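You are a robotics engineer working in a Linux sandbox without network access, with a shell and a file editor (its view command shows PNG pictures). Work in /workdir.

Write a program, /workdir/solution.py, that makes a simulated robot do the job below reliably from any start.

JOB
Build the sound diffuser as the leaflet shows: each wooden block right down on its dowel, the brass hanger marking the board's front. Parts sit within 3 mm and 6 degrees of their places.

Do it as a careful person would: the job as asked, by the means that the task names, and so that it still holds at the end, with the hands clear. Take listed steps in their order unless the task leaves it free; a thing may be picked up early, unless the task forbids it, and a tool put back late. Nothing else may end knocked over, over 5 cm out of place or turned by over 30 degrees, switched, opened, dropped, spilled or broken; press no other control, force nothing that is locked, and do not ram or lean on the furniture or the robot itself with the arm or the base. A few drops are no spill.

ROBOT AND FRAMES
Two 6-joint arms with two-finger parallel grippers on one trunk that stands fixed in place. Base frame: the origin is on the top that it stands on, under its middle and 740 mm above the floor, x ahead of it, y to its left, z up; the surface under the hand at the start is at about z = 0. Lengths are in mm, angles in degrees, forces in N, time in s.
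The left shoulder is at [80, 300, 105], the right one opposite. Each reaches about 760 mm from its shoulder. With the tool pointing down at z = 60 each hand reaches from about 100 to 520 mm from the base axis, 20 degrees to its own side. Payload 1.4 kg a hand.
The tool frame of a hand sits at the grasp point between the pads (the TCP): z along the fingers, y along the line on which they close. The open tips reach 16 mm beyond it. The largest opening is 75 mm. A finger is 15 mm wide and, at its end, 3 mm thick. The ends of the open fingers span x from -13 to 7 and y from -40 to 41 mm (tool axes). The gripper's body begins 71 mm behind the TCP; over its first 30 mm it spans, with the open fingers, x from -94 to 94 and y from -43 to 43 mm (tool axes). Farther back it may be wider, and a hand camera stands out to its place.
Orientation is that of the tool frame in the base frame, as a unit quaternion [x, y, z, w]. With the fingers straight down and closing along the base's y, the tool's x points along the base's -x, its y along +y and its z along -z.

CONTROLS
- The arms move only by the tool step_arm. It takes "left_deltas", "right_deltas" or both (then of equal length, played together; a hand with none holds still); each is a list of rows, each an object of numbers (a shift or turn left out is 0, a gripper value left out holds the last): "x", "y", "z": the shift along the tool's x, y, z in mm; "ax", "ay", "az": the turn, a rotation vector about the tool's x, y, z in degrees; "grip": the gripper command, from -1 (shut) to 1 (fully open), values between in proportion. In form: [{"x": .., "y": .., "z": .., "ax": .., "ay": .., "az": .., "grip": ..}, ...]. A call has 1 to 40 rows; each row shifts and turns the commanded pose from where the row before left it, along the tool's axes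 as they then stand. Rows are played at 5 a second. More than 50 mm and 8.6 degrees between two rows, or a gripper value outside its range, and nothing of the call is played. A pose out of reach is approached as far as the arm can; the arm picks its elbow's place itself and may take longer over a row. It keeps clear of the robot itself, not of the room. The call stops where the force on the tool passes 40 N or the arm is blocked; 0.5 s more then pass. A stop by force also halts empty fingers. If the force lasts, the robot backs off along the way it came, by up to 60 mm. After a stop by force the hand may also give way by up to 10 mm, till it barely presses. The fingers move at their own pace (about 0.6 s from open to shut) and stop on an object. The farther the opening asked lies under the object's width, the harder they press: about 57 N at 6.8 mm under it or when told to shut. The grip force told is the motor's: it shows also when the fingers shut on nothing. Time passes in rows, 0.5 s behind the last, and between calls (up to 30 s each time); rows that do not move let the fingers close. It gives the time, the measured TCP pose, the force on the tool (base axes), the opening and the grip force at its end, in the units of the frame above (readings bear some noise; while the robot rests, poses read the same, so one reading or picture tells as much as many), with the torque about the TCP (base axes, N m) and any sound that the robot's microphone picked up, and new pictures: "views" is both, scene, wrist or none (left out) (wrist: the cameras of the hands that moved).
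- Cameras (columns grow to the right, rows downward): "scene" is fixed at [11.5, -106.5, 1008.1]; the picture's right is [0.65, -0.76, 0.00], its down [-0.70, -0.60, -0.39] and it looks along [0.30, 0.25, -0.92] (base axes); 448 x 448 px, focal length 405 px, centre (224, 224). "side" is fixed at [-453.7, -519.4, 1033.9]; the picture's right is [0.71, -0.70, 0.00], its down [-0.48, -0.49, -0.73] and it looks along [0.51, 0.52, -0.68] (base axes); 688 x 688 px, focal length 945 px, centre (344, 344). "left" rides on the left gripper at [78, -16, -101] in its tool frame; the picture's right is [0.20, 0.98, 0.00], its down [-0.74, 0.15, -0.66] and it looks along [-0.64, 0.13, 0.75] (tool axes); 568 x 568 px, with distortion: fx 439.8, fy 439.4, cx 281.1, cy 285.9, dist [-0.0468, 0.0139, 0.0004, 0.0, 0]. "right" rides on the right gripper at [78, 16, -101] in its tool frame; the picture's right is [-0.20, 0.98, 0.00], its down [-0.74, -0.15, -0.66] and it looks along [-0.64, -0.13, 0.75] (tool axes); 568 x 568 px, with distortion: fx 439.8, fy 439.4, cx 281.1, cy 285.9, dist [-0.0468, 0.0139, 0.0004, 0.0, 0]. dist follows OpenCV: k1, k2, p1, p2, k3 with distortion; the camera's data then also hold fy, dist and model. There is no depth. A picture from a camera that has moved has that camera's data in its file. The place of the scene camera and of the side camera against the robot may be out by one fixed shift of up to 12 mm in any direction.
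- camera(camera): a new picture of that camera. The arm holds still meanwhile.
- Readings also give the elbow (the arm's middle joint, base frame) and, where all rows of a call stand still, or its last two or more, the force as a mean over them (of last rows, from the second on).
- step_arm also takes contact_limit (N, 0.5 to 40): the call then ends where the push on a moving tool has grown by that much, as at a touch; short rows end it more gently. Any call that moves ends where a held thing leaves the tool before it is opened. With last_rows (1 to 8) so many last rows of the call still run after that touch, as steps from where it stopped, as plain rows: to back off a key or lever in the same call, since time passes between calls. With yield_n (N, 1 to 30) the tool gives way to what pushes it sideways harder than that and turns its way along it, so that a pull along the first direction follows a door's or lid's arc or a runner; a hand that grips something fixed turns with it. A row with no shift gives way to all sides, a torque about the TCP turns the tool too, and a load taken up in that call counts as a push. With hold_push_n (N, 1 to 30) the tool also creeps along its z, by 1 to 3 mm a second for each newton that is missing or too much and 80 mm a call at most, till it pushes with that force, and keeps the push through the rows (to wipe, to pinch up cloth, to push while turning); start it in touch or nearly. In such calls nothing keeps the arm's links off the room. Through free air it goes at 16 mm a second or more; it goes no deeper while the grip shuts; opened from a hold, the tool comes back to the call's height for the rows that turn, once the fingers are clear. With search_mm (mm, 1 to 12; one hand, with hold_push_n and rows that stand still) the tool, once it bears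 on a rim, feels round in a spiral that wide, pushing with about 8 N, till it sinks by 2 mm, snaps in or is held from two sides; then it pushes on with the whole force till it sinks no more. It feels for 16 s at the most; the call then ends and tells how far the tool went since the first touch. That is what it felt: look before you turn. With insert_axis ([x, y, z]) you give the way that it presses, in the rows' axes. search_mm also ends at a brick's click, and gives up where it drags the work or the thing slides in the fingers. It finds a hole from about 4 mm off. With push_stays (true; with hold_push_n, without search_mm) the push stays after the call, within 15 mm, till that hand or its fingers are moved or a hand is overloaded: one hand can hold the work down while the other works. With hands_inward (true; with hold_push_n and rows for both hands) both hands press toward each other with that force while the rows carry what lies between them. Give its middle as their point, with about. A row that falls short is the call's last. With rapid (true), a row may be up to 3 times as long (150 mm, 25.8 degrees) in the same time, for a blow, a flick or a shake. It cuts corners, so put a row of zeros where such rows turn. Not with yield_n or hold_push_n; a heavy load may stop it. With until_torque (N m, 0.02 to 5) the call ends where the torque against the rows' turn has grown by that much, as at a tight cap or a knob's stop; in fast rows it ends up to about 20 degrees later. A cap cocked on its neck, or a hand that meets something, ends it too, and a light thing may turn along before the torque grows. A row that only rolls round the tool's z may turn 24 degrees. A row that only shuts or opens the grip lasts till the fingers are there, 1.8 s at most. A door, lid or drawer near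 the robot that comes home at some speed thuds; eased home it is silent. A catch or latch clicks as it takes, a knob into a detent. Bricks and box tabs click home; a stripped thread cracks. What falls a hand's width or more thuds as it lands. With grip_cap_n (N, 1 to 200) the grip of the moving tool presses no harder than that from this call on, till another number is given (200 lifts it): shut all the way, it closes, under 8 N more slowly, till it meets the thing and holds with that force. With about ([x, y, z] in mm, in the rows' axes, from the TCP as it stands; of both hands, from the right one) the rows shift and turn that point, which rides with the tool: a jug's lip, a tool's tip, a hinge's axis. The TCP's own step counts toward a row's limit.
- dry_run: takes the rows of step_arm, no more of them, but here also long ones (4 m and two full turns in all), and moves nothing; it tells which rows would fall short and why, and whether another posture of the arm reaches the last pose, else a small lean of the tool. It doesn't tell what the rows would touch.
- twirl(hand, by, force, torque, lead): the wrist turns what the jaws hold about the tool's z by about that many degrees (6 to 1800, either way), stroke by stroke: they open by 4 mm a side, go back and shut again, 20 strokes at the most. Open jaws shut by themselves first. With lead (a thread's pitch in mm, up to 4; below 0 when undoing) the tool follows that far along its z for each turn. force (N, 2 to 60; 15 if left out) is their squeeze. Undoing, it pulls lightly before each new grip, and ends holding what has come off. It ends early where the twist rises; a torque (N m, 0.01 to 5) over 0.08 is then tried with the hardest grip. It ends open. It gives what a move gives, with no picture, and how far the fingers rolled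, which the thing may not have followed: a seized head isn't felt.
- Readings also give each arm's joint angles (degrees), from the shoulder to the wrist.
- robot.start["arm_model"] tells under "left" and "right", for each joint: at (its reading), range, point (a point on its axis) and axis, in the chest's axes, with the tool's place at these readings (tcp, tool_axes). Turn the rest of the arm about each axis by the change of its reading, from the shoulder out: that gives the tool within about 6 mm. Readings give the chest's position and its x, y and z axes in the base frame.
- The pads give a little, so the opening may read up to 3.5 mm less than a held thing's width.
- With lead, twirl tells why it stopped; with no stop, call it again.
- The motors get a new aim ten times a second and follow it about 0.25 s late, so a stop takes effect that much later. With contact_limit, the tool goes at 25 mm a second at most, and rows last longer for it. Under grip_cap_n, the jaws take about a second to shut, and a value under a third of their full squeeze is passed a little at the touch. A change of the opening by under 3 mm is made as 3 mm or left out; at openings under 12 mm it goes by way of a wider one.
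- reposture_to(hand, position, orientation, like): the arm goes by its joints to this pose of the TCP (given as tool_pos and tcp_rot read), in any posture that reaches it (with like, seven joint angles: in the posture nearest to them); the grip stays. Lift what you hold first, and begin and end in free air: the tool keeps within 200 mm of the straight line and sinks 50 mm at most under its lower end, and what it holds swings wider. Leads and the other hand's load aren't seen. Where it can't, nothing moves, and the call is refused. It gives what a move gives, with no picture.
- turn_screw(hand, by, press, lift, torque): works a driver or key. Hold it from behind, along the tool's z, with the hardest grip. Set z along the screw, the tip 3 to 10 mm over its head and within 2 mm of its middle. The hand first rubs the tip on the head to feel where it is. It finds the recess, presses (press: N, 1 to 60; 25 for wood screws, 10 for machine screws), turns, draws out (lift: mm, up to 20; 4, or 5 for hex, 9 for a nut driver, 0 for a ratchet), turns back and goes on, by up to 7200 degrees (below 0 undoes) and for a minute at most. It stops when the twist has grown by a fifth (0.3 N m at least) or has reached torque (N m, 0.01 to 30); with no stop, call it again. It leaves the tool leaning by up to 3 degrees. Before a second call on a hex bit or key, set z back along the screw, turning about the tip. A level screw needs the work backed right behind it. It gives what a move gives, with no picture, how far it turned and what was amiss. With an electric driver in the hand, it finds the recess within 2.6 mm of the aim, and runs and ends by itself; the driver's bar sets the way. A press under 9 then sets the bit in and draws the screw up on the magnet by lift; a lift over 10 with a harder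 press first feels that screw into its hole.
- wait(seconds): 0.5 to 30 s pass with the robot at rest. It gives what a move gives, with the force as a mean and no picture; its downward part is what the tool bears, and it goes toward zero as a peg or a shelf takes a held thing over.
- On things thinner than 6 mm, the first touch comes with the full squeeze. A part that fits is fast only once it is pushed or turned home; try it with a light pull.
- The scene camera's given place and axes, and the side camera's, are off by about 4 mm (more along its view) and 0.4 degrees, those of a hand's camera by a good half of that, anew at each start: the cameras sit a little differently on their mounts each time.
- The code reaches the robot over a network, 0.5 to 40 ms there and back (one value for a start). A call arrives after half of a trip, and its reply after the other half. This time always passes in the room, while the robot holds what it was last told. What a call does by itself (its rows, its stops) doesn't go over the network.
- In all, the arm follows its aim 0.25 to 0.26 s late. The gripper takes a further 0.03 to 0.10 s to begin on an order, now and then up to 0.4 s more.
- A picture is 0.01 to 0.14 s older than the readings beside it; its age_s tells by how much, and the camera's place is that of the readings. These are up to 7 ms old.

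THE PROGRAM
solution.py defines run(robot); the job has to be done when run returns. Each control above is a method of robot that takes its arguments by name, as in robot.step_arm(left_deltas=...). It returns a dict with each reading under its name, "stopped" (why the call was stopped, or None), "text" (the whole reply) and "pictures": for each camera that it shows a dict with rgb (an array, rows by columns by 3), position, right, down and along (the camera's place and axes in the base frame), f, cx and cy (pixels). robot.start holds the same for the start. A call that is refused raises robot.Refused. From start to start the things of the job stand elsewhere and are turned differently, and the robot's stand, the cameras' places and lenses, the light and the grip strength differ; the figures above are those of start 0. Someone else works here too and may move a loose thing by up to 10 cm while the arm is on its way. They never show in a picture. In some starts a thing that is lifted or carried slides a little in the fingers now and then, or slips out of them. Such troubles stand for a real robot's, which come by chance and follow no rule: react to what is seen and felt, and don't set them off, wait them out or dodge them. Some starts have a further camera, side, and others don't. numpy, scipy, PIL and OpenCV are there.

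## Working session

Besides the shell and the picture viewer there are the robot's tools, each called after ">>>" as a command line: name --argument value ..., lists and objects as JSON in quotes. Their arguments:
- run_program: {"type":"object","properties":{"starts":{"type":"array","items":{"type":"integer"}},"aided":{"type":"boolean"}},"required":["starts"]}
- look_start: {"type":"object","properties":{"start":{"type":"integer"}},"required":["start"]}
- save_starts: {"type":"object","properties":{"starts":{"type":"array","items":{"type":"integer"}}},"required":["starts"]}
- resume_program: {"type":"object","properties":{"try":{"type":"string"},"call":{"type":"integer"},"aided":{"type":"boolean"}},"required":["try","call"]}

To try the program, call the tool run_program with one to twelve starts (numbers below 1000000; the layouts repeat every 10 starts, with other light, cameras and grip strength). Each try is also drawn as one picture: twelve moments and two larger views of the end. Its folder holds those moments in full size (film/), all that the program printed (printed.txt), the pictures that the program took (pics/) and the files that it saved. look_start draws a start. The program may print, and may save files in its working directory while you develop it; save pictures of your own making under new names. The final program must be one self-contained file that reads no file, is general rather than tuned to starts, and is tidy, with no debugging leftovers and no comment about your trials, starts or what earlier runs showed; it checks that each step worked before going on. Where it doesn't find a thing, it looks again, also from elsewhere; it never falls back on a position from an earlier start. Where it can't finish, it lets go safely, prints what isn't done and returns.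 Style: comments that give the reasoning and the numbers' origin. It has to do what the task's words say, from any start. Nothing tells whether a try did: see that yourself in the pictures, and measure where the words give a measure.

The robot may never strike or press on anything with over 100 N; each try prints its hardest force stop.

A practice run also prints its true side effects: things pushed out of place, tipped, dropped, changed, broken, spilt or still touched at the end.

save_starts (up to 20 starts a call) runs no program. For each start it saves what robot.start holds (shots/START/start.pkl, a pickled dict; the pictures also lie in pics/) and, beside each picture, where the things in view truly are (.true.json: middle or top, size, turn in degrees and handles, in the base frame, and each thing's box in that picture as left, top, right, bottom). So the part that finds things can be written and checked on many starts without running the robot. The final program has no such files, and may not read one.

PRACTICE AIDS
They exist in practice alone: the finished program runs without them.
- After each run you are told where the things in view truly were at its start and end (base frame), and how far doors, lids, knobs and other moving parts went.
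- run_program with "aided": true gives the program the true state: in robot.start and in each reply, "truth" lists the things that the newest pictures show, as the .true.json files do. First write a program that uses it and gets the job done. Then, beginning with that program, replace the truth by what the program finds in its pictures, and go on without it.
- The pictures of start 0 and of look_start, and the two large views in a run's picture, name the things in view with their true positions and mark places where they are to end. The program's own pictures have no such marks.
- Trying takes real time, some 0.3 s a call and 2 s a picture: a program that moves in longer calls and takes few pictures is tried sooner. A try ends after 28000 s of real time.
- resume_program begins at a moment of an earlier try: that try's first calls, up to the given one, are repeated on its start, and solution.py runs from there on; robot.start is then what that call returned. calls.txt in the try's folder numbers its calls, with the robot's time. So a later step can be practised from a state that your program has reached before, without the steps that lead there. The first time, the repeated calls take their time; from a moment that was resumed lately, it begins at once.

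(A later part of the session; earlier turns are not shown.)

```bash
cd /workdir && cat src/g_bench.py
```

```text
# --------------------------------------------------------------------------------------
# What is known to be on the table, and keeping that up to date
# --------------------------------------------------------------------------------------
LOOSE = spread((2, 2, 0.2), (0.2, 0.2, 3))          # doubt of a block seen before
SEATED = spread(0.3, (0.3, 0.3, 1.5))               # of one on its dowel, against the board
STRAY = spread((1.5, 1.5, 2), 2)                    # of one that lies on the board somehow
BOARD_DOUBT = spread((0.4, 0.4, 0.1), (0.05, 0.05, 0.2))
IN_HAND = ((3, 0.6, 4), (0.6, 6, 0.6))              # the pads fix y, and turns about x and z
SLIDE = 27.0                # a block may slide down by three quarters of the deepest grasp
TURNED_OVER = pose(about_y(180))
CLUTTER = 20.0              # the height of other work's small parts, which lie on the table too
TOLERANCE = (2.2, 4.5)      # mm and degrees: three quarters of what the job allows


def distinct_best(frames, scores, count):
    """The best-scoring poses that lie 2.5 mm or more from each other."""
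    for _ in range(count):
        best = frames[scores.argmax()]
        yield best
        scores = np.where(length(frames[:, :3, 3] - best[:3, 3]) > 2.5, scores, -np.inf)


def camera_guesses(view, bodies, doubt):
    """Camera poses to start a fit from, and its reaches: as expected, then far from that.

    Most of a camera's error only shifts the picture, and a shift is quickly searched.
    What remains (roll and distance) is tried by draws from the camera's doubt.
    """
    start, middle = view.pose, view.eye + view.pose[:3, 2] * 230
    yield start, (8, 6, 4, 3, 2, 2)
    coarse = view.reduced(3)
    pixel = coarse.project(middle, start)
    slope = np.transpose([coarse.project(middle, nudged(start, 0.01 * step)) - pixel
                          for step in doubt.T]) / 0.01
    gain = doubt @ np.linalg.pinv(slope)

    def aimed(frame, at):
        """The likeliest change of the camera's pose that shows the middle at this pixel."""
        for _ in range(2):
            frame = nudged(frame, gain @ (at - coarse.project(middle, frame)))
        return frame

    def best(frames, at, reach):
        found = []
        for frame in frames:
            coarse.pose = aimed(frame, at)
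            score, shift = coarse.best_shift(coarse.samples(bodies), reach)
            found.append((score, aimed(coarse.pose, at + shift), at + shift))
        return sorted(found, key=lambda entry: -entry[0])

    draws = np.random.default_rng(0).normal(size=(40, 6)) @ doubt.T
    reach = int(np.clip(3.5 * np.linalg.norm(slope, 2), 10, 50))
    for _, frame, at in best([nudged(start, draw) for draw in draws], pixel, reach)[:4]:
        nearby = [frame] + [nudged(frame, 0.6 * draw) for draw in draws[:20]]
        yield best(nearby, at, 4)[0][1], (12, 8, 6, 4, 3, 2, 2)


class Bench:
    def __init__(self, robot):
        self.robot = robot
        self.arms = [Arm(robot, side) for side in ("left", "right")]
        # Till it is found, the board is kept out of sight, under the table.
        self.board, self.board_found = Board(pose(position=-1000 * UP)), False
        self.leaflet = None
        self.blocks = []        # those whose places are known; a held one is not among them
        # For each pixel of the fixed camera: how often it was in sight, and how often bare.
        self.scene, self.times_seen, self.times_bare = View(robot.start["pictures"]["scene"]), 0, 0
        self.place_fixtures()

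    def place_fixtures(self):
        """The trunk's foot, collar and mast, and the arms' feet, measured in pictures."""
        self.fixtures = [Post((0, 0), 50, 45), Post((0, 0), 33, 90), Post((0, 0), 24, 1000)]
        for arm in self.arms:
            self.fixtures += [Post(arm.foot, 42, 140), Plate(arm.foot)]

    def things(self, but=()):
        return [body for body in (self.board, self.leaflet, *self.fixtures, *self.blocks)
                if body and body not in but]

    def seated(self):
        return [block for block in self.blocks if block.cell]

    def loose(self):
        return [block for block in self.blocks if not block.cell]

    def empty_cells(self, colour):
        taken = [block.cell for block in self.seated()]
        return [cell for cell, wanted in self.board.plan.items()
                if wanted == colour and cell not in taken]

    def unfinished(self):
        """The colours that are still to be placed, in the leaflet's order."""
        return [colour for colour in HEIGHT if self.empty_cells(colour)]

    def lacking(self, colour):
        """How many blocks of a colour the plan needs beyond the known ones."""
        known = self.loose() + [arm.load for arm in self.arms if arm.load]
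        return len(self.empty_cells(colour)) - sum(block.colour == colour for block in known)

    def sought(self):
        """The colours of the blocks whose places are not known, the plainest first."""
        return [colour for colour in ("red", "blue", "white", "black") if self.lacking(colour) > 0]

    def all_found(self):
        return self.board_found and self.leaflet and not self.sought()

    # ----- room -----
    def ceiling(self):
        """The height of the tallest thing that the hands may pass over."""
        top = max([block.top() for block in self.blocks] + [HEIGHT["black"]])
        # A block whose place is not known may stand on a dowel's tip, or lie on other blocks.
        return top + DOWEL_TOP * (not self.all_found())

    def clearance(self, points, but=()):
        """The least distance from the points to the table and to anything on it."""
        low, high, least = points.min(0), points.max(0), points[:, 2].min()
        for body in self.things(but):
            if body.distance((low + high) / 2) < length(high - low) / 2 + least:
                least = min(least, body.distance(points).min())
        return least

    def seen_bare(self, points):
        """The share of the overviews that showed the bare table under each of these points."""
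        pixels = self.scene.project(points * (1, 1, 0))
        return View.pick(self.times_bare, pixels) / (View.pick(self.times_seen, pixels) + 0.1)

    def hand_clearance(self, tool, opening, but):
        skin = Fingers(opening).skin()
        points = apply(tool, skin)
        dowels = [cell_middle(cell, DOWEL_TOP - DOWEL_RADIUS) for cell in self.board.plan]
        tips = points[points[:, 2] < DOWEL_TOP + 15]
        to_dowels = length(tips[:, None] - apply(self.board.pose, dowels)).min(initial=np.inf)
        # A hand that leans far brings its body and its camera down near the table.
        palm = points[skin[:, 2] < -50]
        to_clutter = palm[self.seen_bare(palm) < 0.7, 2].min(initial=np.inf)
        return min(self.clearance(points, but), to_dowels - DOWEL_RADIUS, to_clutter - CLUTTER)

    def free_spots(self):
        """Places where a block could be set down, the best for both arms first."""
        spots = lattice(((160, -240), (460, 260)), 20, 0)
        room = room_at(spots + 12 * UP, self.things())
        reach = np.max([length(spots[:, :2] - arm.foot) for arm in self.arms], axis=0)
        bare = self.seen_bare(spots[:, None] + square_ring(22, 0)).mean(1)
        merit, chosen = np.minimum(room, 75) - 0.4 * np.maximum(reach, 360) + 40 * bare, []
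        for index in np.argsort(-merit):
            if room[index] > 45 and all(length(spots[index] - spot) > 35 for spot in chosen):
                chosen.append(spots[index])
        return chosen

    # ----- the whole table -----
    def overview(self, camera):
        """A picture from a fixed camera, with the arms left out."""
        view = View(self.robot.camera(camera=camera)["pictures"][camera])
        view.mask([hull for arm in self.arms for hull in arm.hulls()])
        if camera == "scene":
            shares = view.colour_shares()
            self.times_bare += cv2.blur(shares["table"] + shares["shade"], (5, 5))
            self.times_seen += view.clear.astype(float)
        return view

    def find_kit(self, view):
        """Looks for the board and the leaflet if need be; returns whether both are known."""
        shares = view.colour_shares()
        if not self.board_found:
            self.board_found = find_board(view, shares, self.board, self.seated())
        if not self.leaflet:
            self.leaflet, self.board.plan = read_leaflet(view, shares)
        return self.board_found and self.leaflet

    def find_laid_out(self, view):
        """Finds the blocks as they were laid out: all standing, well apart."""
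        for colour in self.sought():
            self.blocks += find_standing(view, colour, self.lacking(colour), self.things())

    def hints(self, view):
        """Where an overview shows what may be a missing block.  At 14 pixels a block's
        width, it can't tell for sure, nor how the block lies."""
        for colour in self.sought():
            quest, places = Quest(view, colour, self.things()), []
            blocks = [Block(colour, frame) for way in (STANDING, LYING, ANY_WAY)
                      for frame in itertools.islice(quest.guesses(way), 12)]
            for block in sorted(blocks, key=lambda block: -quest.evidence(block, LOOSE, (3, 2))):
                place = block.pose[:3, 3]
                if len(places) < 2 + self.lacking(colour) \
                        and all(length(place - other) > 50 for other in places):
                    places.append(place)
                    yield place

    def moved(self, view):
        """The things that an overview shows to have left their places.

        Where they have not, 0.65 or more of their edges are seen as a rule.
        """
        gone = []
        groups = [[self.board, *self.seated()]] if self.board_found else []
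        for bodies in groups + [[block] for block in self.loose()]:
            copies = [copy.copy(body) for body in bodies]
            for body in copies:
                body.doubt, body.base = (LOOSE, None) if body is copies[0] else (FIXED, copies[0])
            samples = fit(view, FIXED, copies, (3, 2), self.things(but=bodies))
            count, share = samples.support(*copies)
            if bodies[0] is not self.board:
                left = count > 25 and share < 0.4
            else:
                left = count > 100 and share < 0.5 \
                    or count > 500 and not within(copies[0].pose, self.board.pose, 3.5, 2)
            if left:
                gone.append(bodies[0])
        return gone

    def forget(self, bodies):
        self.blocks = [block for block in self.blocks if block not in bodies]
        self.board_found = self.board_found and self.board not in bodies

    # ----- the hands' cameras -----
    def search(self, view):
        """Looks in a hand's picture for the blocks whose places are not known."""
        for colour in self.sought():
            while self.lacking(colour) > 0:
                seats = [self.board.seat(cell) for cell in self.empty_cells(colour)]
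                block = find_anyhow(view, colour, self.things(), seats)
                if not block:
                    break
                self.blocks.append(block)
                self.appraise(view, block)

    def appraise(self, view, block):
        """Notes whether a block sits in its place, or else at which end its hole is."""
        for cell, quarter in itertools.product(self.empty_cells(block.colour), quarters(np.eye(4))):
            if within(block.pose, self.board.seat(cell) @ quarter, *TOLERANCE):
                block.cell, block.quarter, block.base = cell, quarter, self.board
                return
        for end in (block.pose, block.pose @ TURNED_OVER):
            face = end @ pose(position=UP * block.height / 2)
            holed = shows_hole(view, face, self.things(but=[block]))
            if holed is not None:
                block.pose, block.hole_known = end @ TURNED_OVER if holed else end, True

    def measure_load(self, arm, view):
        """Finds how the held block sits in the fingers; returns whether it was seen there."""
        block, tool = arm.load, arm.pose
        prior, block.doubt = tool @ arm.grasp, spread(*IN_HAND, tool[:3, :3])
        # It may have slid or swung between the pads, farther than a fit would follow it.
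        swings = [tool @ pose(about_y(angle)) @ arm.grasp for angle in range(-24, 25, 2)]
        slides = grid(np.arange(-9, 9.1, 0.75), (0,), np.arange(-9, SLIDE, 0.75)) @ tool[:3, :3].T
        frames = np.repeat(swings, len(slides), axis=0)
        frames[:, :3, 3] += np.tile(slides, (len(swings), 1))
        block.pose = prior
        scores, fits = view.edge_scores(block, frames, self.things()), []
        for start in (prior, *distinct_best(frames, scores, 3)):
            block.pose = start
            samples = fit(view, FIXED, [block], (5, 3, 2, 2), self.things(), [view.pose, prior])
            # Another start has to do clearly better than the grasp known so far.
            fits.append((samples.support(block)[1] - 0.1 * (start is not prior), block.pose))
        share, frame = max(fits, key=lambda entry: entry[0])
        block.pose = frame if share > 0.45 else prior
        arm.grasp = inverse(tool) @ block.pose
        view.mask([block.corners()])
        return share > 0.45

    def align(self, arm, view, bodies):
        """Fits the camera and the bodies to a hand's picture; returns the best fit's samples."""
        expected, _, covariance = arm.expectation()
        doubt, before = np.linalg.cholesky(covariance), [body.pose for body in bodies]
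        priors = [expected] + [self.board.seat(body.cell) @ body.quarter if body.base else body.pose
                               for body in bodies]
        fits = []
        for start, reaches in camera_guesses(view, bodies, doubt):
            view.pose = start
            samples = fit(view, doubt, bodies, reaches, self.things(but=bodies), priors)
            after = [body.pose for body in bodies]
            fits.append((samples.support(*bodies)[1], samples, view.pose, after))
            for body, frame in zip(bodies, before):
                body.pose = frame
            # Right fits bear out 0.6 to 0.9 of the points, wrong ones seldom 0.45.  Loose
            # blocks may give way to a wrong fit, so the board has to agree as well.
            count, share = samples.support(self.board, *self.seated())
            if fits[-1][0] > (0.62 if arm.calibrated else 0.75) and (count < 100 or share > 0.55):
                break
            if arm.calibrated:          # it may be the board that has been pushed a little
                self.board.doubt = RESTING
        share, samples, camera, after = max(fits, key=lambda entry: entry[0])
        if share < (0.45 if arm.calibrated else 0.6):
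            view.pose = arm.pose @ arm.mount
            samples.agree[:] = 0
            return samples
        view.pose = camera
        arm.learn(camera, samples.covariance[:6, :6])
        for body, frame in zip(bodies, after):
            count, support = samples.support(body)
            if body is self.board or body.base or (count > 15 and support > 0.45):
                body.pose = frame
            elif count > 25 and support < 0.2:
                self.forget([body])
        return samples

    def look(self, arm, anchor=None):
        """Takes a picture and fixes the hand against the things in it.

        The anchor, a block or the board, has to be where it is expected.
        """
        view = arm.picture()
        held_as_known = not arm.load or self.measure_load(arm, view)
        blocks = [block for block in self.blocks
                  if block.cell or block is anchor or length(block.pose[:3, 3] - view.eye) < 330]
        self.board.doubt = BOARD_DOUBT
        for block in blocks:
            block.doubt = SEATED if block.cell else STRAY if not block.on_table() else \
                RESTING if block is anchor else LOOSE
        samples = self.align(arm, view, [self.board, *blocks])
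        if anchor is self.board:
            count, share = samples.support(self.board, *self.seated())
            if not held_as_known:
                raise Trouble("the block is not seen in the fingers")
            if share < 0.45 and (count > 40 or not arm.load):   # a held block may hide it all
                raise Trouble("the board is not seen where it was")
        elif anchor and samples.support(anchor)[1] < 0.45:
            self.forget([anchor])
            self.search(view)
            raise Trouble(f"the {anchor.colour} block is not where it was")
        elif anchor:
            self.appraise(view, anchor)
        return view
```

```bash
cd /workdir && cat src/h_plan.py
```

```text
# --------------------------------------------------------------------------------------
# Choosing the next move
# --------------------------------------------------------------------------------------
PAD_MIDDLE = np.array([-3.0, 0.0, 8.0])     # in the tool's frame
TIP = grid((-5, 6.5), (0,), (15.5,))        # the corners of a finger's end
HOVER = 20.0                # the gap at which the hand stops to look, over a block or the table
RELEASE_PLAY = 11.0         # how much wider than a block the fingers open to let it go
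SHOVE_OPENING = 18.0        # two fingertips side by side push a block straight
DOWEL = DOWEL_TOP - FLOOR
# A squat block, gripped close to the table, leaves the hand no room for a full quarter
# turn.  It may be let go on an edge, tilted by about half of what would tip it over.
TILT = {"white": 20, "red": 10, "blue": 0, "black": 0}

# The least room round the hand, the fingers' play round a block that they take, and how far
# friction may make the command stray sideways.  The hand is placed to about 2 mm, so the
# tight leeway is a last resort.
Leeway = namedtuple("Leeway", "room play stray")
AMPLE, TIGHT = Leeway(4, 15, 6), Leeway(2, 9, 0)
# One end of a move: the block's pose there, how far the hand rises straight from it, the
# fingers' play, and the block that is taken or the cell that is filled.
Stop = namedtuple("Stop", "frame lift play block cell ease", defaults=(None, None, 0))
# The grasp is the tool's pose in the block's frame, and the width is what the fingers take
# between them: nothing, if they only shove the block.
Move = namedtuple("Move", "merit grasp width arm source target", defaults=(None,) * 3)


def top_grasps(block):
    """The grasps by which a block that stands upright can go into its cell."""
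    for lean, depth in itertools.product((-16, -8, 0, 8, 16, 24, 32, 42), (16, 26, 36)):
        if depth < block.height - 8:
            rotation = leaning(0, lean)
            z = block.height / 2 - depth - (TIP @ rotation.T)[:, 2].min()
            # A deep and nearly upright grasp holds a block best.
            yield Move(0.15 * depth - 0.01 * (lean - 6) ** 2,
                       pose(rotation, (-(rotation @ PAD_MIDDLE)[0], 0, z)), SIDE)


def any_grasps(block):
    """The grasps of a fallen block: across its sides, or across its ends if it is short."""
    ways = [(leaning(0, lean), SIDE, end * max(block.height / 2 - 15, 3))
            for lean in range(-170, 181, 10) for end in (1, 0, -1)]
    if block.height + AMPLE.play < OPEN:
        ways += [(about_x(quarter) @ leaning(0, lean), block.height, 0)
                 for lean in range(-45, 45, 15) for quarter in (90, -90)]
    model = Block(block.colour, np.eye(4))
    # The shallowest grasps take only 8 to 11 mm of it, and so clear the rim or the dowels.
    for (rotation, width, along), shallow in itertools.product(ways, (0, 8, 14)):
        grasp = pose(rotation, along * UP - rotation @ (PAD_MIDDLE + shallow * UP))
        depth = -model.distance(apply(grasp, TIP)).min()
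        if depth > 8 and model.distance(apply(grasp, Fingers(width + 20).skin())).min() > 8:
            yield Move(-abs(along) / 8 - (shallow / 7) ** 2, grasp, width)


def shove_tools(block, yaw):
    """Tool poses with the fingertips 5 mm behind a block that is to go in this direction."""
    skin, way = Fingers(SHOVE_OPENING).skin(), about_z(yaw)[:, 0]
    for side, lean, height in itertools.product(range(0, 360, 90), range(-30, 46, 15), (10, 22)):
        rotation = leaning(yaw + side, lean)
        tool = pose(rotation, np.append(block.pose[:2, 3], height) - rotation @ TIP.mean(0))
        while (gap := block.distance(apply(tool, skin)).min()) < 5:
            tool = shifted(tool, way * (gap - 6))
        yield tool


def backed(tool, distance):
    """The tool drawn back as nearly upward as a block between its fingers lets it."""
    return shifted(tool, distance * unit(UP - tool[2, 1] * tool[:3, 1]))


def on_spot(block, spot, pitch, yaws):
    """The stops that put a block on a spot of the table: standing, or lying at a pitch of 90."""
    most = TILT[block.colour]
    for yaw, tilt in itertools.product(yaws, {0, most, -most}):
        model = Block(block.colour, pose(about_z(yaw) @ about_y(pitch + tilt), spot))
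        yield Stop(raised(model.pose, -model.bottom()), HOVER, RELEASE_PLAY, ease=-abs(tilt) / 5)


def standing_on(block, spot):
    """The stop that keeps a standing block upright."""
    return Stop(pose(position=spot + UP * block.height / 2), HOVER, RELEASE_PLAY)


def first(options):
    return next(filter(None, options), None)


def times_in(history, arm, tool):
    """How often a list of (arm, tool pose) has this hand turned so over this place."""
    return sum(arm is other and within(raised(before, tool[2, 3] - before[2, 3]), tool, 25, 20)
               for other, before in history)


class Planner:
    def __init__(self, bench):
        self.bench, self.leeway = bench, AMPLE
        # Where something did not work or was not seen, another turn of a hand may do better.
        self.failures, self.looks = [], []
        self.absent = []        # blocks that are thought away
        self.ways = {}          # the robot's answers while one move is planned

    # ----- getting about -----
    def route(self, arm, goal, skin, laden=False, beyond=()):
        """Joint angles that lead up over everything, across, and down to the goal; or None."""
        def room(angles):
            return self.bench.clearance(apply(arm.tool_at(angles), skin))

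        def climb(tool, floor):
            poses = [tool]
            while (lack := floor - apply(poses[-1], skin)[:, 2].min()) > 1 and len(poses) < 20:
                poses.append(arm.leaned_into_reach(raised(poses[-1], min(20, lack))))
            return [arm.angles_for(tool) for tool in poses]

        def path_by(detours, margin):
            floor = self.bench.ceiling() + margin + SLIDE * laden
            up, down = climb(arm.pose, floor), climb(goal, floor)[::-1]
            corners = [up[-1], *[climb(tool, floor)[-1] for tool in detours], down[0]]
            across = [angles for start, end in zip(corners, corners[1:]) for angles in
                      np.linspace(start, end, 2 + int(abs(end - start).max() / 0.08))[1:]]
            if min(map(room, across)) > min(10, room(up[-1]), room(down[0])) - 1:
                return [*up, *across, *down[1:]]
            return None

        # If the trunk or the leaflet is in the direct way, go by the middle of the arm's reach.
        for detours in ([], [pose(leaning(-20 * arm.sign, 5), (300, 200 * arm.sign, 150))]):
            path = first(path_by(detours, margin) for margin in (14, 29, 44))
            if path:
                objection = arm.objection_to(path, beyond)
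                # The other arm, if it is still over the work, will have made way.
                busy = any(other is not arm and not other.parked for other in self.bench.arms)
                if not objection or busy and "other arm" in objection:
                    return path
        return None

    def has_way(self, move, stop):
        """Whether the hand gets to a stop with the block, and 10 mm beyond it to press, also
        if it comes down a little to any side."""
        tool = raised(stop.frame @ move.grasp, -10)
        key = move.arm.side, self.leeway, tool.round(1).tobytes()
        if key not in self.ways:
            load = apply(inverse(move.grasp), move.source.block.skin())
            skin = np.vstack([Fingers(move.width).skin(), load])
            sides = grid(*[(-self.leeway.stray, self.leeway.stray)] * 2, (0, 10 + stop.lift))
            beyond = [shifted(tool, side) for side in sides]
            self.ways[key] = bool(self.route(move.arm, tool, skin, True, beyond))
        return self.ways[key]

    # ----- looking -----
    def vantage(self, arm, place, yaw, lean, height):
        """The tool's pose that brings a place on the table to the middle of its picture."""
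        back = about_z(yaw) @ (40 + 2.2 * lean, 0, 0)
        position = np.append((place - back)[:2], self.bench.ceiling() + height)
        return arm.leaned_into_reach(pose(leaning(yaw, lean), position))

    def lookout(self, faces):
        """The arm and the tool's pose that best show one of the faces (middle, normal)."""
        options = []
        for arm, yaw, lean, (middle, normal) in itertools.product(
                self.bench.arms, range(-180, 180, 15), (10, 25), faces):
            tool = self.vantage(arm, middle, yaw, lean, 35)
            if arm.slack(tool).min() < 0 or self.bench.hand_clearance(tool, OPEN, ()) < 15:
                continue
            eye = apply(tool, arm.mount[:3, 3])
            patch = middle + 10 * normal + grid(*[(-9, 0, 9)] * 3)
            hidden = np.any([body.hides(eye, patch, 0) for body in self.bench.things()], axis=0)
            # A face is best seen within 45 degrees of head-on, and with the wrist straight.
            merit = min(unit(eye - middle) @ normal, 0.7) * (1 - hidden.mean()) \
                - 0.04 * length(arm.angles_for(tool)[4:]) - 0.3 * times_in(self.looks, arm, tool)
            options.append((merit, arm, tool))
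        options.sort(key=lambda option: -option[0])
        return first((arm, tool) for _, arm, tool in options
                     if self.route(arm, tool, Fingers(OPEN).skin()))

    # ----- grasping -----
    def ease(self, move, stop):
        """How comfortably the hand works at a stop and above it; None if not at all."""
        arm, tool = move.arm, stop.frame @ move.grasp
        # The fingers have to point down a little at least, and to let go of a block level.
        if tool[2, 2] > -0.3 or abs(tool[2, 1]) > (0.72 if stop.block else 0.1):
            return None
        above, failures = backed(tool, stop.lift), times_in(self.failures, arm, tool)
        slack = min(arm.slack(above).min(), arm.slack(tool).min())
        if slack < 0 or failures > 1:
            return None
        aside = [stop.block, *self.absent]
        room = min(self.bench.hand_clearance(tool, move.width + stop.play, aside),
                   self.bench.clearance(arm.joints(arm.angles_for(tool))[2:]) - LINK_RADIUS)
        if room < self.leeway.room:
            return None
        ease = stop.ease + min(room, 12) + min(np.degrees(slack), 8) / 3 - 5 * failures
        if stop.block:          # the hand's camera has to see the block before it is taken
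            eye = apply(above, arm.mount[:3, 3])
            hidden = [other.hides(eye, stop.block.corners(), 0) for other in self.bench.blocks
                      if other is not stop.block]
            ease -= 12 * np.any(hidden, axis=0).mean()
        return ease

    def best_stop(self, move, stops):
        """The stop, turned by the quarter that suits the move's grasp best; None if none does."""
        turned = [stop._replace(frame=frame) for stop in stops for frame in quarters(stop.frame)]
        options = []
        for stop in turned:
            if stop.block:
                tips = apply(stop.frame @ move.grasp, TIP)[:, 2].min()
                stop = stop._replace(lift=HOVER + stop.block.top() - tips)
            options.append(stop._replace(ease=self.ease(move, stop)))
        return max((stop for stop in options if stop.ease is not None),
                   key=lambda stop: stop.ease, default=None)

    def holds(self, blocks):
        """The ways to take hold of one of these blocks of a kind, as moves without a target."""
        sources = [Stop(block.pose, 0, self.leeway.play, block) for block in blocks]
        grasps = top_grasps(blocks[0]) if blocks[0].upright() else any_grasps(blocks[0])
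        moves = [grasp._replace(arm=arm) for grasp in grasps for arm in self.bench.arms]
        return [move._replace(merit=move.merit + source.ease, source=source) for move in moves
                if (source := self.best_stop(move, sources))]

    def feasible(self, moves):
        """The best of the moves that the robot does not object to."""
        return first(move for move in sorted(moves, key=lambda move: -move.merit)
                     if self.has_way(move, move.source) and self.has_way(move, move.target))

    def best_move(self, holds, targets):
        targets = list(targets)
        return self.feasible(hold._replace(merit=hold.merit + target.ease, target=target)
                             for hold in holds if (target := self.best_stop(hold, targets)))

    def stand_up(self, holds, block, spots):
        """The best of the holds that stands the block on one of the spots, the first first."""
        if block.upright():
            return first(self.best_move(holds, [standing_on(block, spot)]) for spot in spots)
        return first(self.best_move(holds, on_spot(block, spot, 0, range(0, 180, 45)))
                     for spot in spots)

    def to_table(self, block, spots):
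        """A move that stands the block upright on one of the spots, or leads to that.

        A hand turns a block by little over 90 degrees.  One that lies badly for that, or is
        upside down, is first laid where a second move can stand it up.
        """
        holds = self.holds([block])

        def lay_down(spot, yaw):
            move = self.best_move(holds, on_spot(block, spot, 90, [yaw]))
            if not move:
                return None
            laid = Block(block.colour, move.target.frame).levelled()
            return move if self.stand_up(self.holds([laid]), laid, [spot]) else None

        move = self.stand_up(holds, block, spots)
        if move or block.upright():
            return move
        # Failing all that, it is put down any way up where there is more room round it.
        return first(lay_down(spot, yaw) for spot in spots for yaw in range(0, 360, 45)) \
            or first(self.best_move(holds, on_spot(block, spot, pitch, range(0, 360, 45)))
                     for spot in spots[:3] for pitch in (90, 180))

    def moves_for(self, blocks, seats):
        """Moves that bring one of these blocks nearer to its seat, the most direct first."""
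        spots = self.bench.free_spots()[:10]
        ready = [block for block in blocks if block.upright()]
        if ready:
            holds = self.holds(ready)
            yield self.best_move(holds, seats)
            # No grasp suits both a block and its seat: hand it over by way of the table.
            for spot in spots:
                stood = Block(ready[0].colour, standing_on(ready[0], spot).frame)
                if self.best_move(self.holds([stood]), seats):
                    yield self.stand_up(holds, stood, [spot])
        for block in sorted(blocks, key=lambda block: -block.top()):
            if not block.upright():
                yield self.to_table(block, spots)

    def clearing_moves(self, blocks, seats):
        """Moves that take a neighbour of these blocks, or of their seats, out of the way."""
        places = np.array([block.pose for block in blocks] + [seat.frame for seat in seats])

        def gap(place):
            return length(places[:, :2, 3] - place[:2]).min()

        def prospect(absent):
            """What could be done without these blocks: a whole move, and how many holds."""
            self.absent = absent
            holds = [hold for block in blocks for hold in self.holds([block])]
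            whole = self.best_move([hold for hold in holds if hold.source.block.upright()], seats)
            self.absent = []
            return bool(whole), len(holds)

        # The hand reaches 94 mm from its fingers; a block farther off is not in its way.
        near = [other for other in self.bench.loose()
                if other not in blocks and gap(other.pose[:3, 3]) < 120]
        spots = [spot for spot in self.bench.free_spots() if gap(spot) > 130][:8]
        if near and prospect(near) > prospect([]):
            near.sort(key=lambda other: (prospect([other]), -gap(other.pose[:3, 3])), reverse=True)
            yield from (self.to_table(other, spots) for other in near)

    def shoves(self, block):
        """Moves that push a block along the table, out of a gap that is too tight to grip in."""
        others, skin = self.bench.things([block]), apply(block.pose, block.skin())
        flattest = block.pose[:3, 0 if abs(block.pose[2, 2]) > 0.7 else 2]
        options = []
        for yaw in np.degrees(np.arctan2(flattest[1], flattest[0])) + np.arange(0, 360, 90):
            shifts = np.outer(range(0, 166, 15), about_z(yaw)[:, 0])
            gaps = np.array([other.distance(shifts[:, None] + skin).min(1) for other in others])
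            free = np.cumprod((gaps > np.minimum(gaps[:, :1], 4) - 2).all(0))
            room = np.minimum(gaps, 50).sum(0) - 0.1 * length(shifts)
            best = np.argmax((room - room[0]) * free)
            options.append((room[best] - room[0], yaw, shifts[:best + 1]))
        for gain, yaw, shifts in sorted(options, key=lambda option: -option[0]):
            stops = [Stop(shifted(block.pose, shift), block.top() + HOVER, SHOVE_OPENING, block)
                     for shift in shifts]
            moves = []
            for tool, arm in itertools.product(shove_tools(block, yaw), self.bench.arms):
                move = Move(0, inverse(block.pose) @ tool, 0, arm, stops[0], stops[-1])
                if gain > 5 and all(self.ease(move, stop) is not None for stop in stops):
                    # Pushed low down and close behind, it slides rather than tips.
                    lever = tool[2, 3] + length(tool[:2, 3] - block.pose[:2, 3])
                    moves.append(move._replace(merit=self.ease(move, stops[0]) - lever / 4))
            yield self.feasible(moves)

    def next_move(self, colour):
        bench, self.ways = self.bench, {}
        # What lies on the board or on other blocks is in the way of everything else.
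        blocks, seats = [block for block in bench.loose() if not block.on_table()], []
        if not blocks:
            blocks = [block for block in bench.loose() if block.colour == colour]
            seats = [Stop(bench.board.seat(cell), self.levels(cell)[0] + 8, RELEASE_PLAY, cell=cell)
                     for cell in bench.empty_cells(colour)]
        if not blocks:
            raise Trouble(f"no {colour} block is found")
        for leeway in (AMPLE, TIGHT):
            self.leeway = leeway
            move = first(self.moves_for(blocks, seats)) or first(self.clearing_moves(blocks, seats))
            if move:
                return move
        for block in blocks:
            if block.bottom() < 3 and (move := first(self.shoves(block))):
                return move
        # Start afresh: the blocks may have been mismeasured, and the failures mere chance.
        bench.forget(blocks)
        self.failures.clear()
        raise Trouble(f"no {blocks[0].colour} block can be taken to its place")

    def resting_place(self, arm):
        """The pose in which the held block can be put on the table, standing if possible."""
        block, spots = arm.load, self.bench.free_spots()
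        self.leeway, self.ways = TIGHT, {}
        hold = Move(0, inverse(arm.grasp), arm.opening, arm, Stop(block.pose, 0, 0, block))
        choices = itertools.chain(
            ([standing_on(block, spot)] for spot in spots),
            (on_spot(block, spot, pitch, range(0, 360, 45)) for pitch in (0, 90) for spot in spots))
        for stops in choices:
            stop = self.best_stop(hold, stops)
            if stop and self.has_way(hold, stop):
                return stop.frame
        raise Trouble("there is no room to put the block down")

    # ----- going down among the seated blocks -----
    def neighbours(self, cell):
        return [block for block in self.bench.seated()
                if abs(np.subtract(block.cell, cell)).max() == 1]

    def levels(self, cell):
        """The heights over the floor at which a block going into this cell meets something."""
        return sorted({block.height for block in self.neighbours(cell)} | {DOWEL}, reverse=True)

    def berth(self, block, cell, level):
        """The sideways shift that gives the neighbours' tops at this level the widest berth.

        It may bring the block against a taller neighbour, whose side then guides it.
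        """
        seat = self.bench.board.seat(cell)
        shifts = grid(*[np.linspace(-3, 3, 13)] * 2, (0,)) @ seat[:3, :3].T
        outline = apply(seat, square_ring(SIDE / 2, -block.height / 2 + level - 3))
        merit = -0.25 * length(shifts)
        for other in self.neighbours(cell):
            gap = other.distance(shifts[:, None] + outline).min(1)
            if other.height > level:
                merit += 3 * np.minimum(gap - 0.2, 0)
            elif other.height == level:
                merit += np.minimum(gap, 3.5)
        return shifts[merit.argmax()] * (level > DOWEL)
```

```bash
cd /workdir && cat src/i_job.py
```

```text
# --------------------------------------------------------------------------------------
# Doing the job
# --------------------------------------------------------------------------------------
TOUCH = 18.0                # N; the joints' friction alone reads as up to 15
NUDGES = np.array([(0, 0, 0), (0, 0, 0), (1, 0, 0), (-1, 0, 0), (0, 1, 0), (0, -1, 0)])
MOST_STEPS, MOST_TROUBLES = 120, 9      # in all (undisturbed: about 20), and in a row
ROUNDS = grid((430, 290, 150), (-230, -90, 50, 190, 330), (0,))     # looks that cover the table


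class Job:
    def __init__(self, robot):
        self.robot, self.bench = robot, Bench(robot)
        self.arms, self.planner = self.bench.arms, Planner(self.bench)
        self.active = None      # the arm that is at work
        # A fit to a picture that shows next to nothing can fail numerically (ValueError).
        self.setbacks = Trouble, robot.Refused, ValueError

    # ----- getting about -----
    def travel(self, arm, goal, opening=None):
        path, arm.parked = self.planner.route(arm, goal, arm.skin(), bool(arm.load)), False
        if not path:
            raise Trouble("there is no free way")
        stopped = arm.follow(path, opening=opening)
        # Friction leaves the hand up to 10 mm and 2 degrees off; more means it has caught.
        if stopped or not within(arm.pose, goal, 18, 4.5):
            # Only the way back is sure to be free.  Unless stopped, the command has run ahead.
            reached = length(path - arm.angles).argmin()
            ahead = [arm.angles] if stopped else path[:reached:-1]
            arm.follow([*ahead, *path[reached::-1][:6]])
            raise Trouble("the arm was stopped on its way")

    def park(self, arm):
        """Out to its own side, clear of the other arm and of the fixed camera's sight."""
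        if not arm.parked:
            self.travel(arm, pose(leaning(25 * arm.sign, 5), (280, 400 * arm.sign, 155)))
            arm.parked = True

    def take_turn(self, arm):
        """Only one arm is over the work at a time."""
        for other in self.arms:
            if other is not arm:
                self.park(other)
        self.active = arm

    # ----- finding and calibrating -----
    def look_at(self, faces, anchor=None):
        """A hand's view of one of the faces (middle, normal); None if no hand gets there."""
        lookout = self.planner.lookout(faces)
        if not lookout:
            return None
        self.planner.looks.append(lookout)
        arm, tool = lookout
        self.take_turn(arm)
        self.travel(arm, tool, OPEN)
        return self.bench.look(arm, anchor)

    def views(self, scene):
        """Pictures of the table from one place after another."""
        yield scene
        if "side" in self.robot.start["pictures"]:
            yield self.bench.overview("side")
        yield from filter(None, (self.look_at([(place, UP)]) for place in ROUNDS))

    def calibrate(self, arm):
        """Looks at the board with the hand turned three ways; more if a look fails."""
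        bench, good = self.bench, 0
        self.take_turn(arm)
        for yaw, lean, height in ((-45, 10, 60), (0, 10, 45), (-90, 5, 45),
                                  (-25, 20, 70), (-65, 15, 50), (20, 5, 55)):
            tool = self.planner.vantage(arm, bench.board.pose[:3, 3], yaw * arm.sign, lean, height)
            try:
                self.travel(arm, tool, OPEN)
                bench.look(arm, bench.board)
            except Trouble:
                continue
            arm.calibrated, good = True, good + 1
            if good == 3:
                return bench.place_fixtures()
        arm.uncalibrate()
        raise Trouble(f"the {arm.side} hand does not see the board")

    def overlook(self):
        """Parks the arms and checks the table in the fixed camera's view, which it returns."""
        for arm in self.arms:
            self.park(arm)
        scene = self.bench.overview("scene")
        self.bench.forget(self.bench.moved(scene))
        self.bench.find_kit(scene)
        return scene

    def survey(self):
        """Brings what is known about the table up to date."""
        bench, scene = self.bench, self.overlook()
        if not any(map(bench.find_kit, self.views(scene))):
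            raise Trouble("the board or the leaflet is not found")
        if not bench.blocks:
            bench.find_laid_out(scene)
        for arm in self.arms:
            if not arm.calibrated:
                self.calibrate(arm)
        hints = list(bench.hints(scene))
        for place in (*hints, *hints, *ROUNDS):     # a second look is from another side
            if bench.sought() and (view := self.look_at([(place, UP)])):
                bench.search(view)
        for block in bench.loose() * 2:     # two looks at most
            if not (block.upright() or block.hole_known) and block in bench.blocks:
                self.look_at(block.ends(), block)

    # ----- handling -----
    def approach(self, move):
        """Finds the block with the hand's camera and brings the fingers down beside it."""
        arm, grasp, source = move.arm, move.grasp, move.source
        bench, block = self.bench, source.block
        block.pose, known = source.frame, len(bench.blocks)
        self.travel(arm, backed(block.pose @ grasp, source.lift), move.width + source.play)
        for _ in range(3):
            bench.look(arm, block)
            if block.cell or not within(block.pose, source.frame, 20, 30):
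                raise Trouble("the block does not lie as it was thought to")
            goal = block.pose @ grasp
            if within(backed(goal, source.lift), arm.pose, 10, 5):
                break
            arm.line(backed(goal, source.lift))
        if len(bench.blocks) < known or bench.moved(bench.overview("scene")):
            raise Trouble("something has been moved")       # it may be in the hand's way now

        arm.settle(backed(goal, source.lift - HOVER + 6), 2.5)
        if not arm.settle(goal, 1.5, 5, contact_limit=TOUCH):
            raise Trouble("the hand met something on the way down")
        bench.forget([block])

    def shove(self, move):
        """Where the block ends up is left to the next survey."""
        arm, way = move.arm, move.target.frame[:3, 3] - move.source.frame[:3, 3]
        self.approach(move)
        arm.line(shifted(arm.pose, way + 5 * unit(way)), speed=6, contact_limit=TOUCH)
        arm.line(shifted(arm.pose, move.source.lift * UP - 5 * unit(way)))

    def pick(self, move):
        arm, block = move.arm, move.source.block
        self.approach(move)
        arm.grip(0)
        if abs(arm.opening + 1 - move.width) > 3:   # the pads give by about 1 mm
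            raise Trouble("the fingers did not close on the block")
        arm.load, arm.grasp = block, inverse(arm.pose) @ block.pose
        arm.grasp[1, 3] = 0                     # the fingers have centred it

    def withdraw(self, arm):
        """Slowly straight up, if the hand or its load is down among the seated blocks."""
        points = apply(arm.pose, arm.skin())
        tops = [block.top() for block in self.bench.seated() if block.distance(points).min() < 5]
        if self.bench.board.distance(points).min() < DOWEL:
            tops.append(DOWEL_TOP)
        if tops and max(tops) + 8 > points[:, 2].min():
            arm.line(raised(arm.pose, max(tops) + 8 - points[:, 2].min()), speed=10)

    def sidestep(self, arm):
        """Close beside its own body the robot may refuse to let a hand rise.  Then the hand
        rises from the nearest place where it may, if possible one clear of all things."""
        def hindrance(shift):
            points = apply(shifted(arm.pose, shift + 3 * UP), arm.skin())
            return shift.any() and self.bench.clearance(points) < 1, length(shift)

        for shift in sorted(grid(*[(0, -6, 6, -14, 14, -28, 28)] * 2, (0,)), key=hindrance):
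            aside = shifted(arm.pose, shift)
            tools = arm.pose, aside, arm.leaned_into_reach(raised(aside, 60))
            path = [arm.angles_for(tool) for tool in tools]
            if not arm.objection_to(path):
                if shift.any():
                    arm.follow(path, speed=10)
                return

    def release(self, arm, frame):
        """Lets go of the block, which is at this pose, and checks that it stays there."""
        block, arm.load = arm.load, None
        block.pose = frame
        self.bench.blocks.append(block)
        arm.grip(arm.opening + 1 + RELEASE_PLAY)
        arm.line(raised(arm.pose, block.top() + 15 - apply(arm.pose, TIP)[:, 2].min()))
        self.bench.look(arm, block)

    def set_down(self, arm, frame):
        self.withdraw(arm)
        self.travel(arm, raised(frame, HOVER) @ inverse(arm.grasp))
        self.bench.look(arm)
        arm.settle(raised(frame, 5) @ inverse(arm.grasp), 3)
        arm.press(frame @ inverse(arm.grasp), (4, 12), -1.5)
        block = Block(arm.load.colour, arm.pose @ arm.grasp)
        if block.bottom() > 6:
            raise Trouble("the block does not come down to the table")
        self.release(arm, block.levelled().pose)

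    def seat(self, arm, cell, frame):
        """Lowers the block past each neighbour's top and the dowel's tip, and presses it home."""
        bench, block, board = self.bench, arm.load, self.bench.board
        quarter = next(quarter for quarter in quarters(np.eye(4))
                       if within(board.seat(cell) @ quarter, frame, np.inf, 45))
        to_foot = pose(position=(0, 0, -block.height / 2))

        def tool_for(level, above, nudge=0):
            shift = self.planner.berth(block, cell, level) + nudge + (0, 0, level + above)
            return shifted(board.seat(cell) @ quarter, shift) @ inverse(arm.grasp)

        def line_up(level, nudge):
            # The hole's chamfer takes up about 1.5 mm.
            slop = 0.8 if level == DOWEL else 1.2
            arm.settle(tool_for(level, 5, nudge), slop, 3, arm.grasp @ to_foot)

        def goes_home():
            arm.press(tool_for(0, 0), (5, 12, 20), -0.8)
            return (arm.pose @ arm.grasp)[2, 3] - board.seat(cell)[2, 3] < 3

        levels = self.planner.levels(cell)
        self.travel(arm, tool_for(levels[0], 14))
        bench.look(arm, board)
        seen_from = arm.pose[2, 3]
        for level in levels:
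            for attempt, nudge in enumerate(NUDGES):
                line_up(level, nudge)
                if attempt or seen_from - arm.pose[2, 3] > 25:      # errors grow with the way
                    bench.look(arm, board)
                    seen_from = arm.pose[2, 3]
                    line_up(level, nudge)
                passed = arm.press(tool_for(level, 0, nudge), (8, 14), 3)
                if passed and (level > DOWEL or goes_home()):
                    break
            else:
                raise Trouble("the block does not go in")
        self.release(arm, board.seat(cell) @ quarter)

    def let_go(self, arm):
        """The last resort: straight down till the block rests on something, and open."""
        depth = apply(arm.pose, arm.skin())[:, 2].min()
        arm.line(raised(arm.pose, -depth), contact_limit=TOUCH)
        arm.load = None
        arm.grip(arm.opening + RELEASE_PLAY)
        arm.line(raised(arm.pose, 60))

    def free_hands(self):
        """Ends whatever a trouble broke off: nothing held, and the hands out of the work."""
        for arm in self.arms:
            if arm.shut and not arm.load:
                arm.grip(arm.opening + RELEASE_PLAY)
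            self.withdraw(arm)
            if not arm.parked:
                self.sidestep(arm)
            if arm.load:
                self.overlook()
                self.set_down(arm, self.planner.resting_place(arm))
            self.park(arm)

    # ----- the whole job -----
    def step(self, troubled):
        """Does the next thing that is needed; returns whether the job is done."""
        bench = self.bench
        if troubled:
            self.free_hands()
        if troubled or not bench.all_found() or not bench.unfinished():
            self.survey()
        if not bench.unfinished():
            return True
        move = self.planner.next_move(bench.unfinished()[0])
        self.take_turn(move.arm)
        if not move.width:
            self.shove(move)
        elif move.target.cell:
            self.pick(move)
            self.seat(move.arm, move.target.cell, move.target.frame)
        else:
            self.pick(move)
            self.set_down(move.arm, move.target.frame)
        return False

    def build(self):
        troubles = 0
        for _ in range(MOST_STEPS):
            try:
                if self.step(troubles > 0):
                    return
                troubles = 0
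            except self.setbacks as trouble:
                print("Looking again:", trouble)
                troubles += 1
                if troubles == MOST_TROUBLES:
                    return
                if self.active:
                    self.planner.failures.append((self.active, self.active.pose))
                    if troubles % 4 == 0:       # the fault may lie in what the arm has learnt
                        self.active.uncalibrate()

    def finish(self):
        """Leaves the hands empty and clear, and says what is not done."""
        for attempt in range(4):
            try:
                for arm in self.arms:
                    if arm.load and attempt > 1:
                        self.let_go(arm)
                self.free_hands()
                break
            except self.setbacks as trouble:
                print("Clearing the hands:", trouble)
        missing = [f"{len(self.bench.empty_cells(colour))} {colour}"
                   for colour in self.bench.unfinished()]
        if not self.bench.board.plan:
            print("Not done: the leaflet could not be read, so no block was placed.")
        elif missing:
            print("Not done: blocks still to be placed:", ", ".join(missing))
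        else:
            print("Done: every block is on its dowel.")


def run(robot):
    job = Job(robot)
    try:
        job.build()
    finally:
        job.finish()
```

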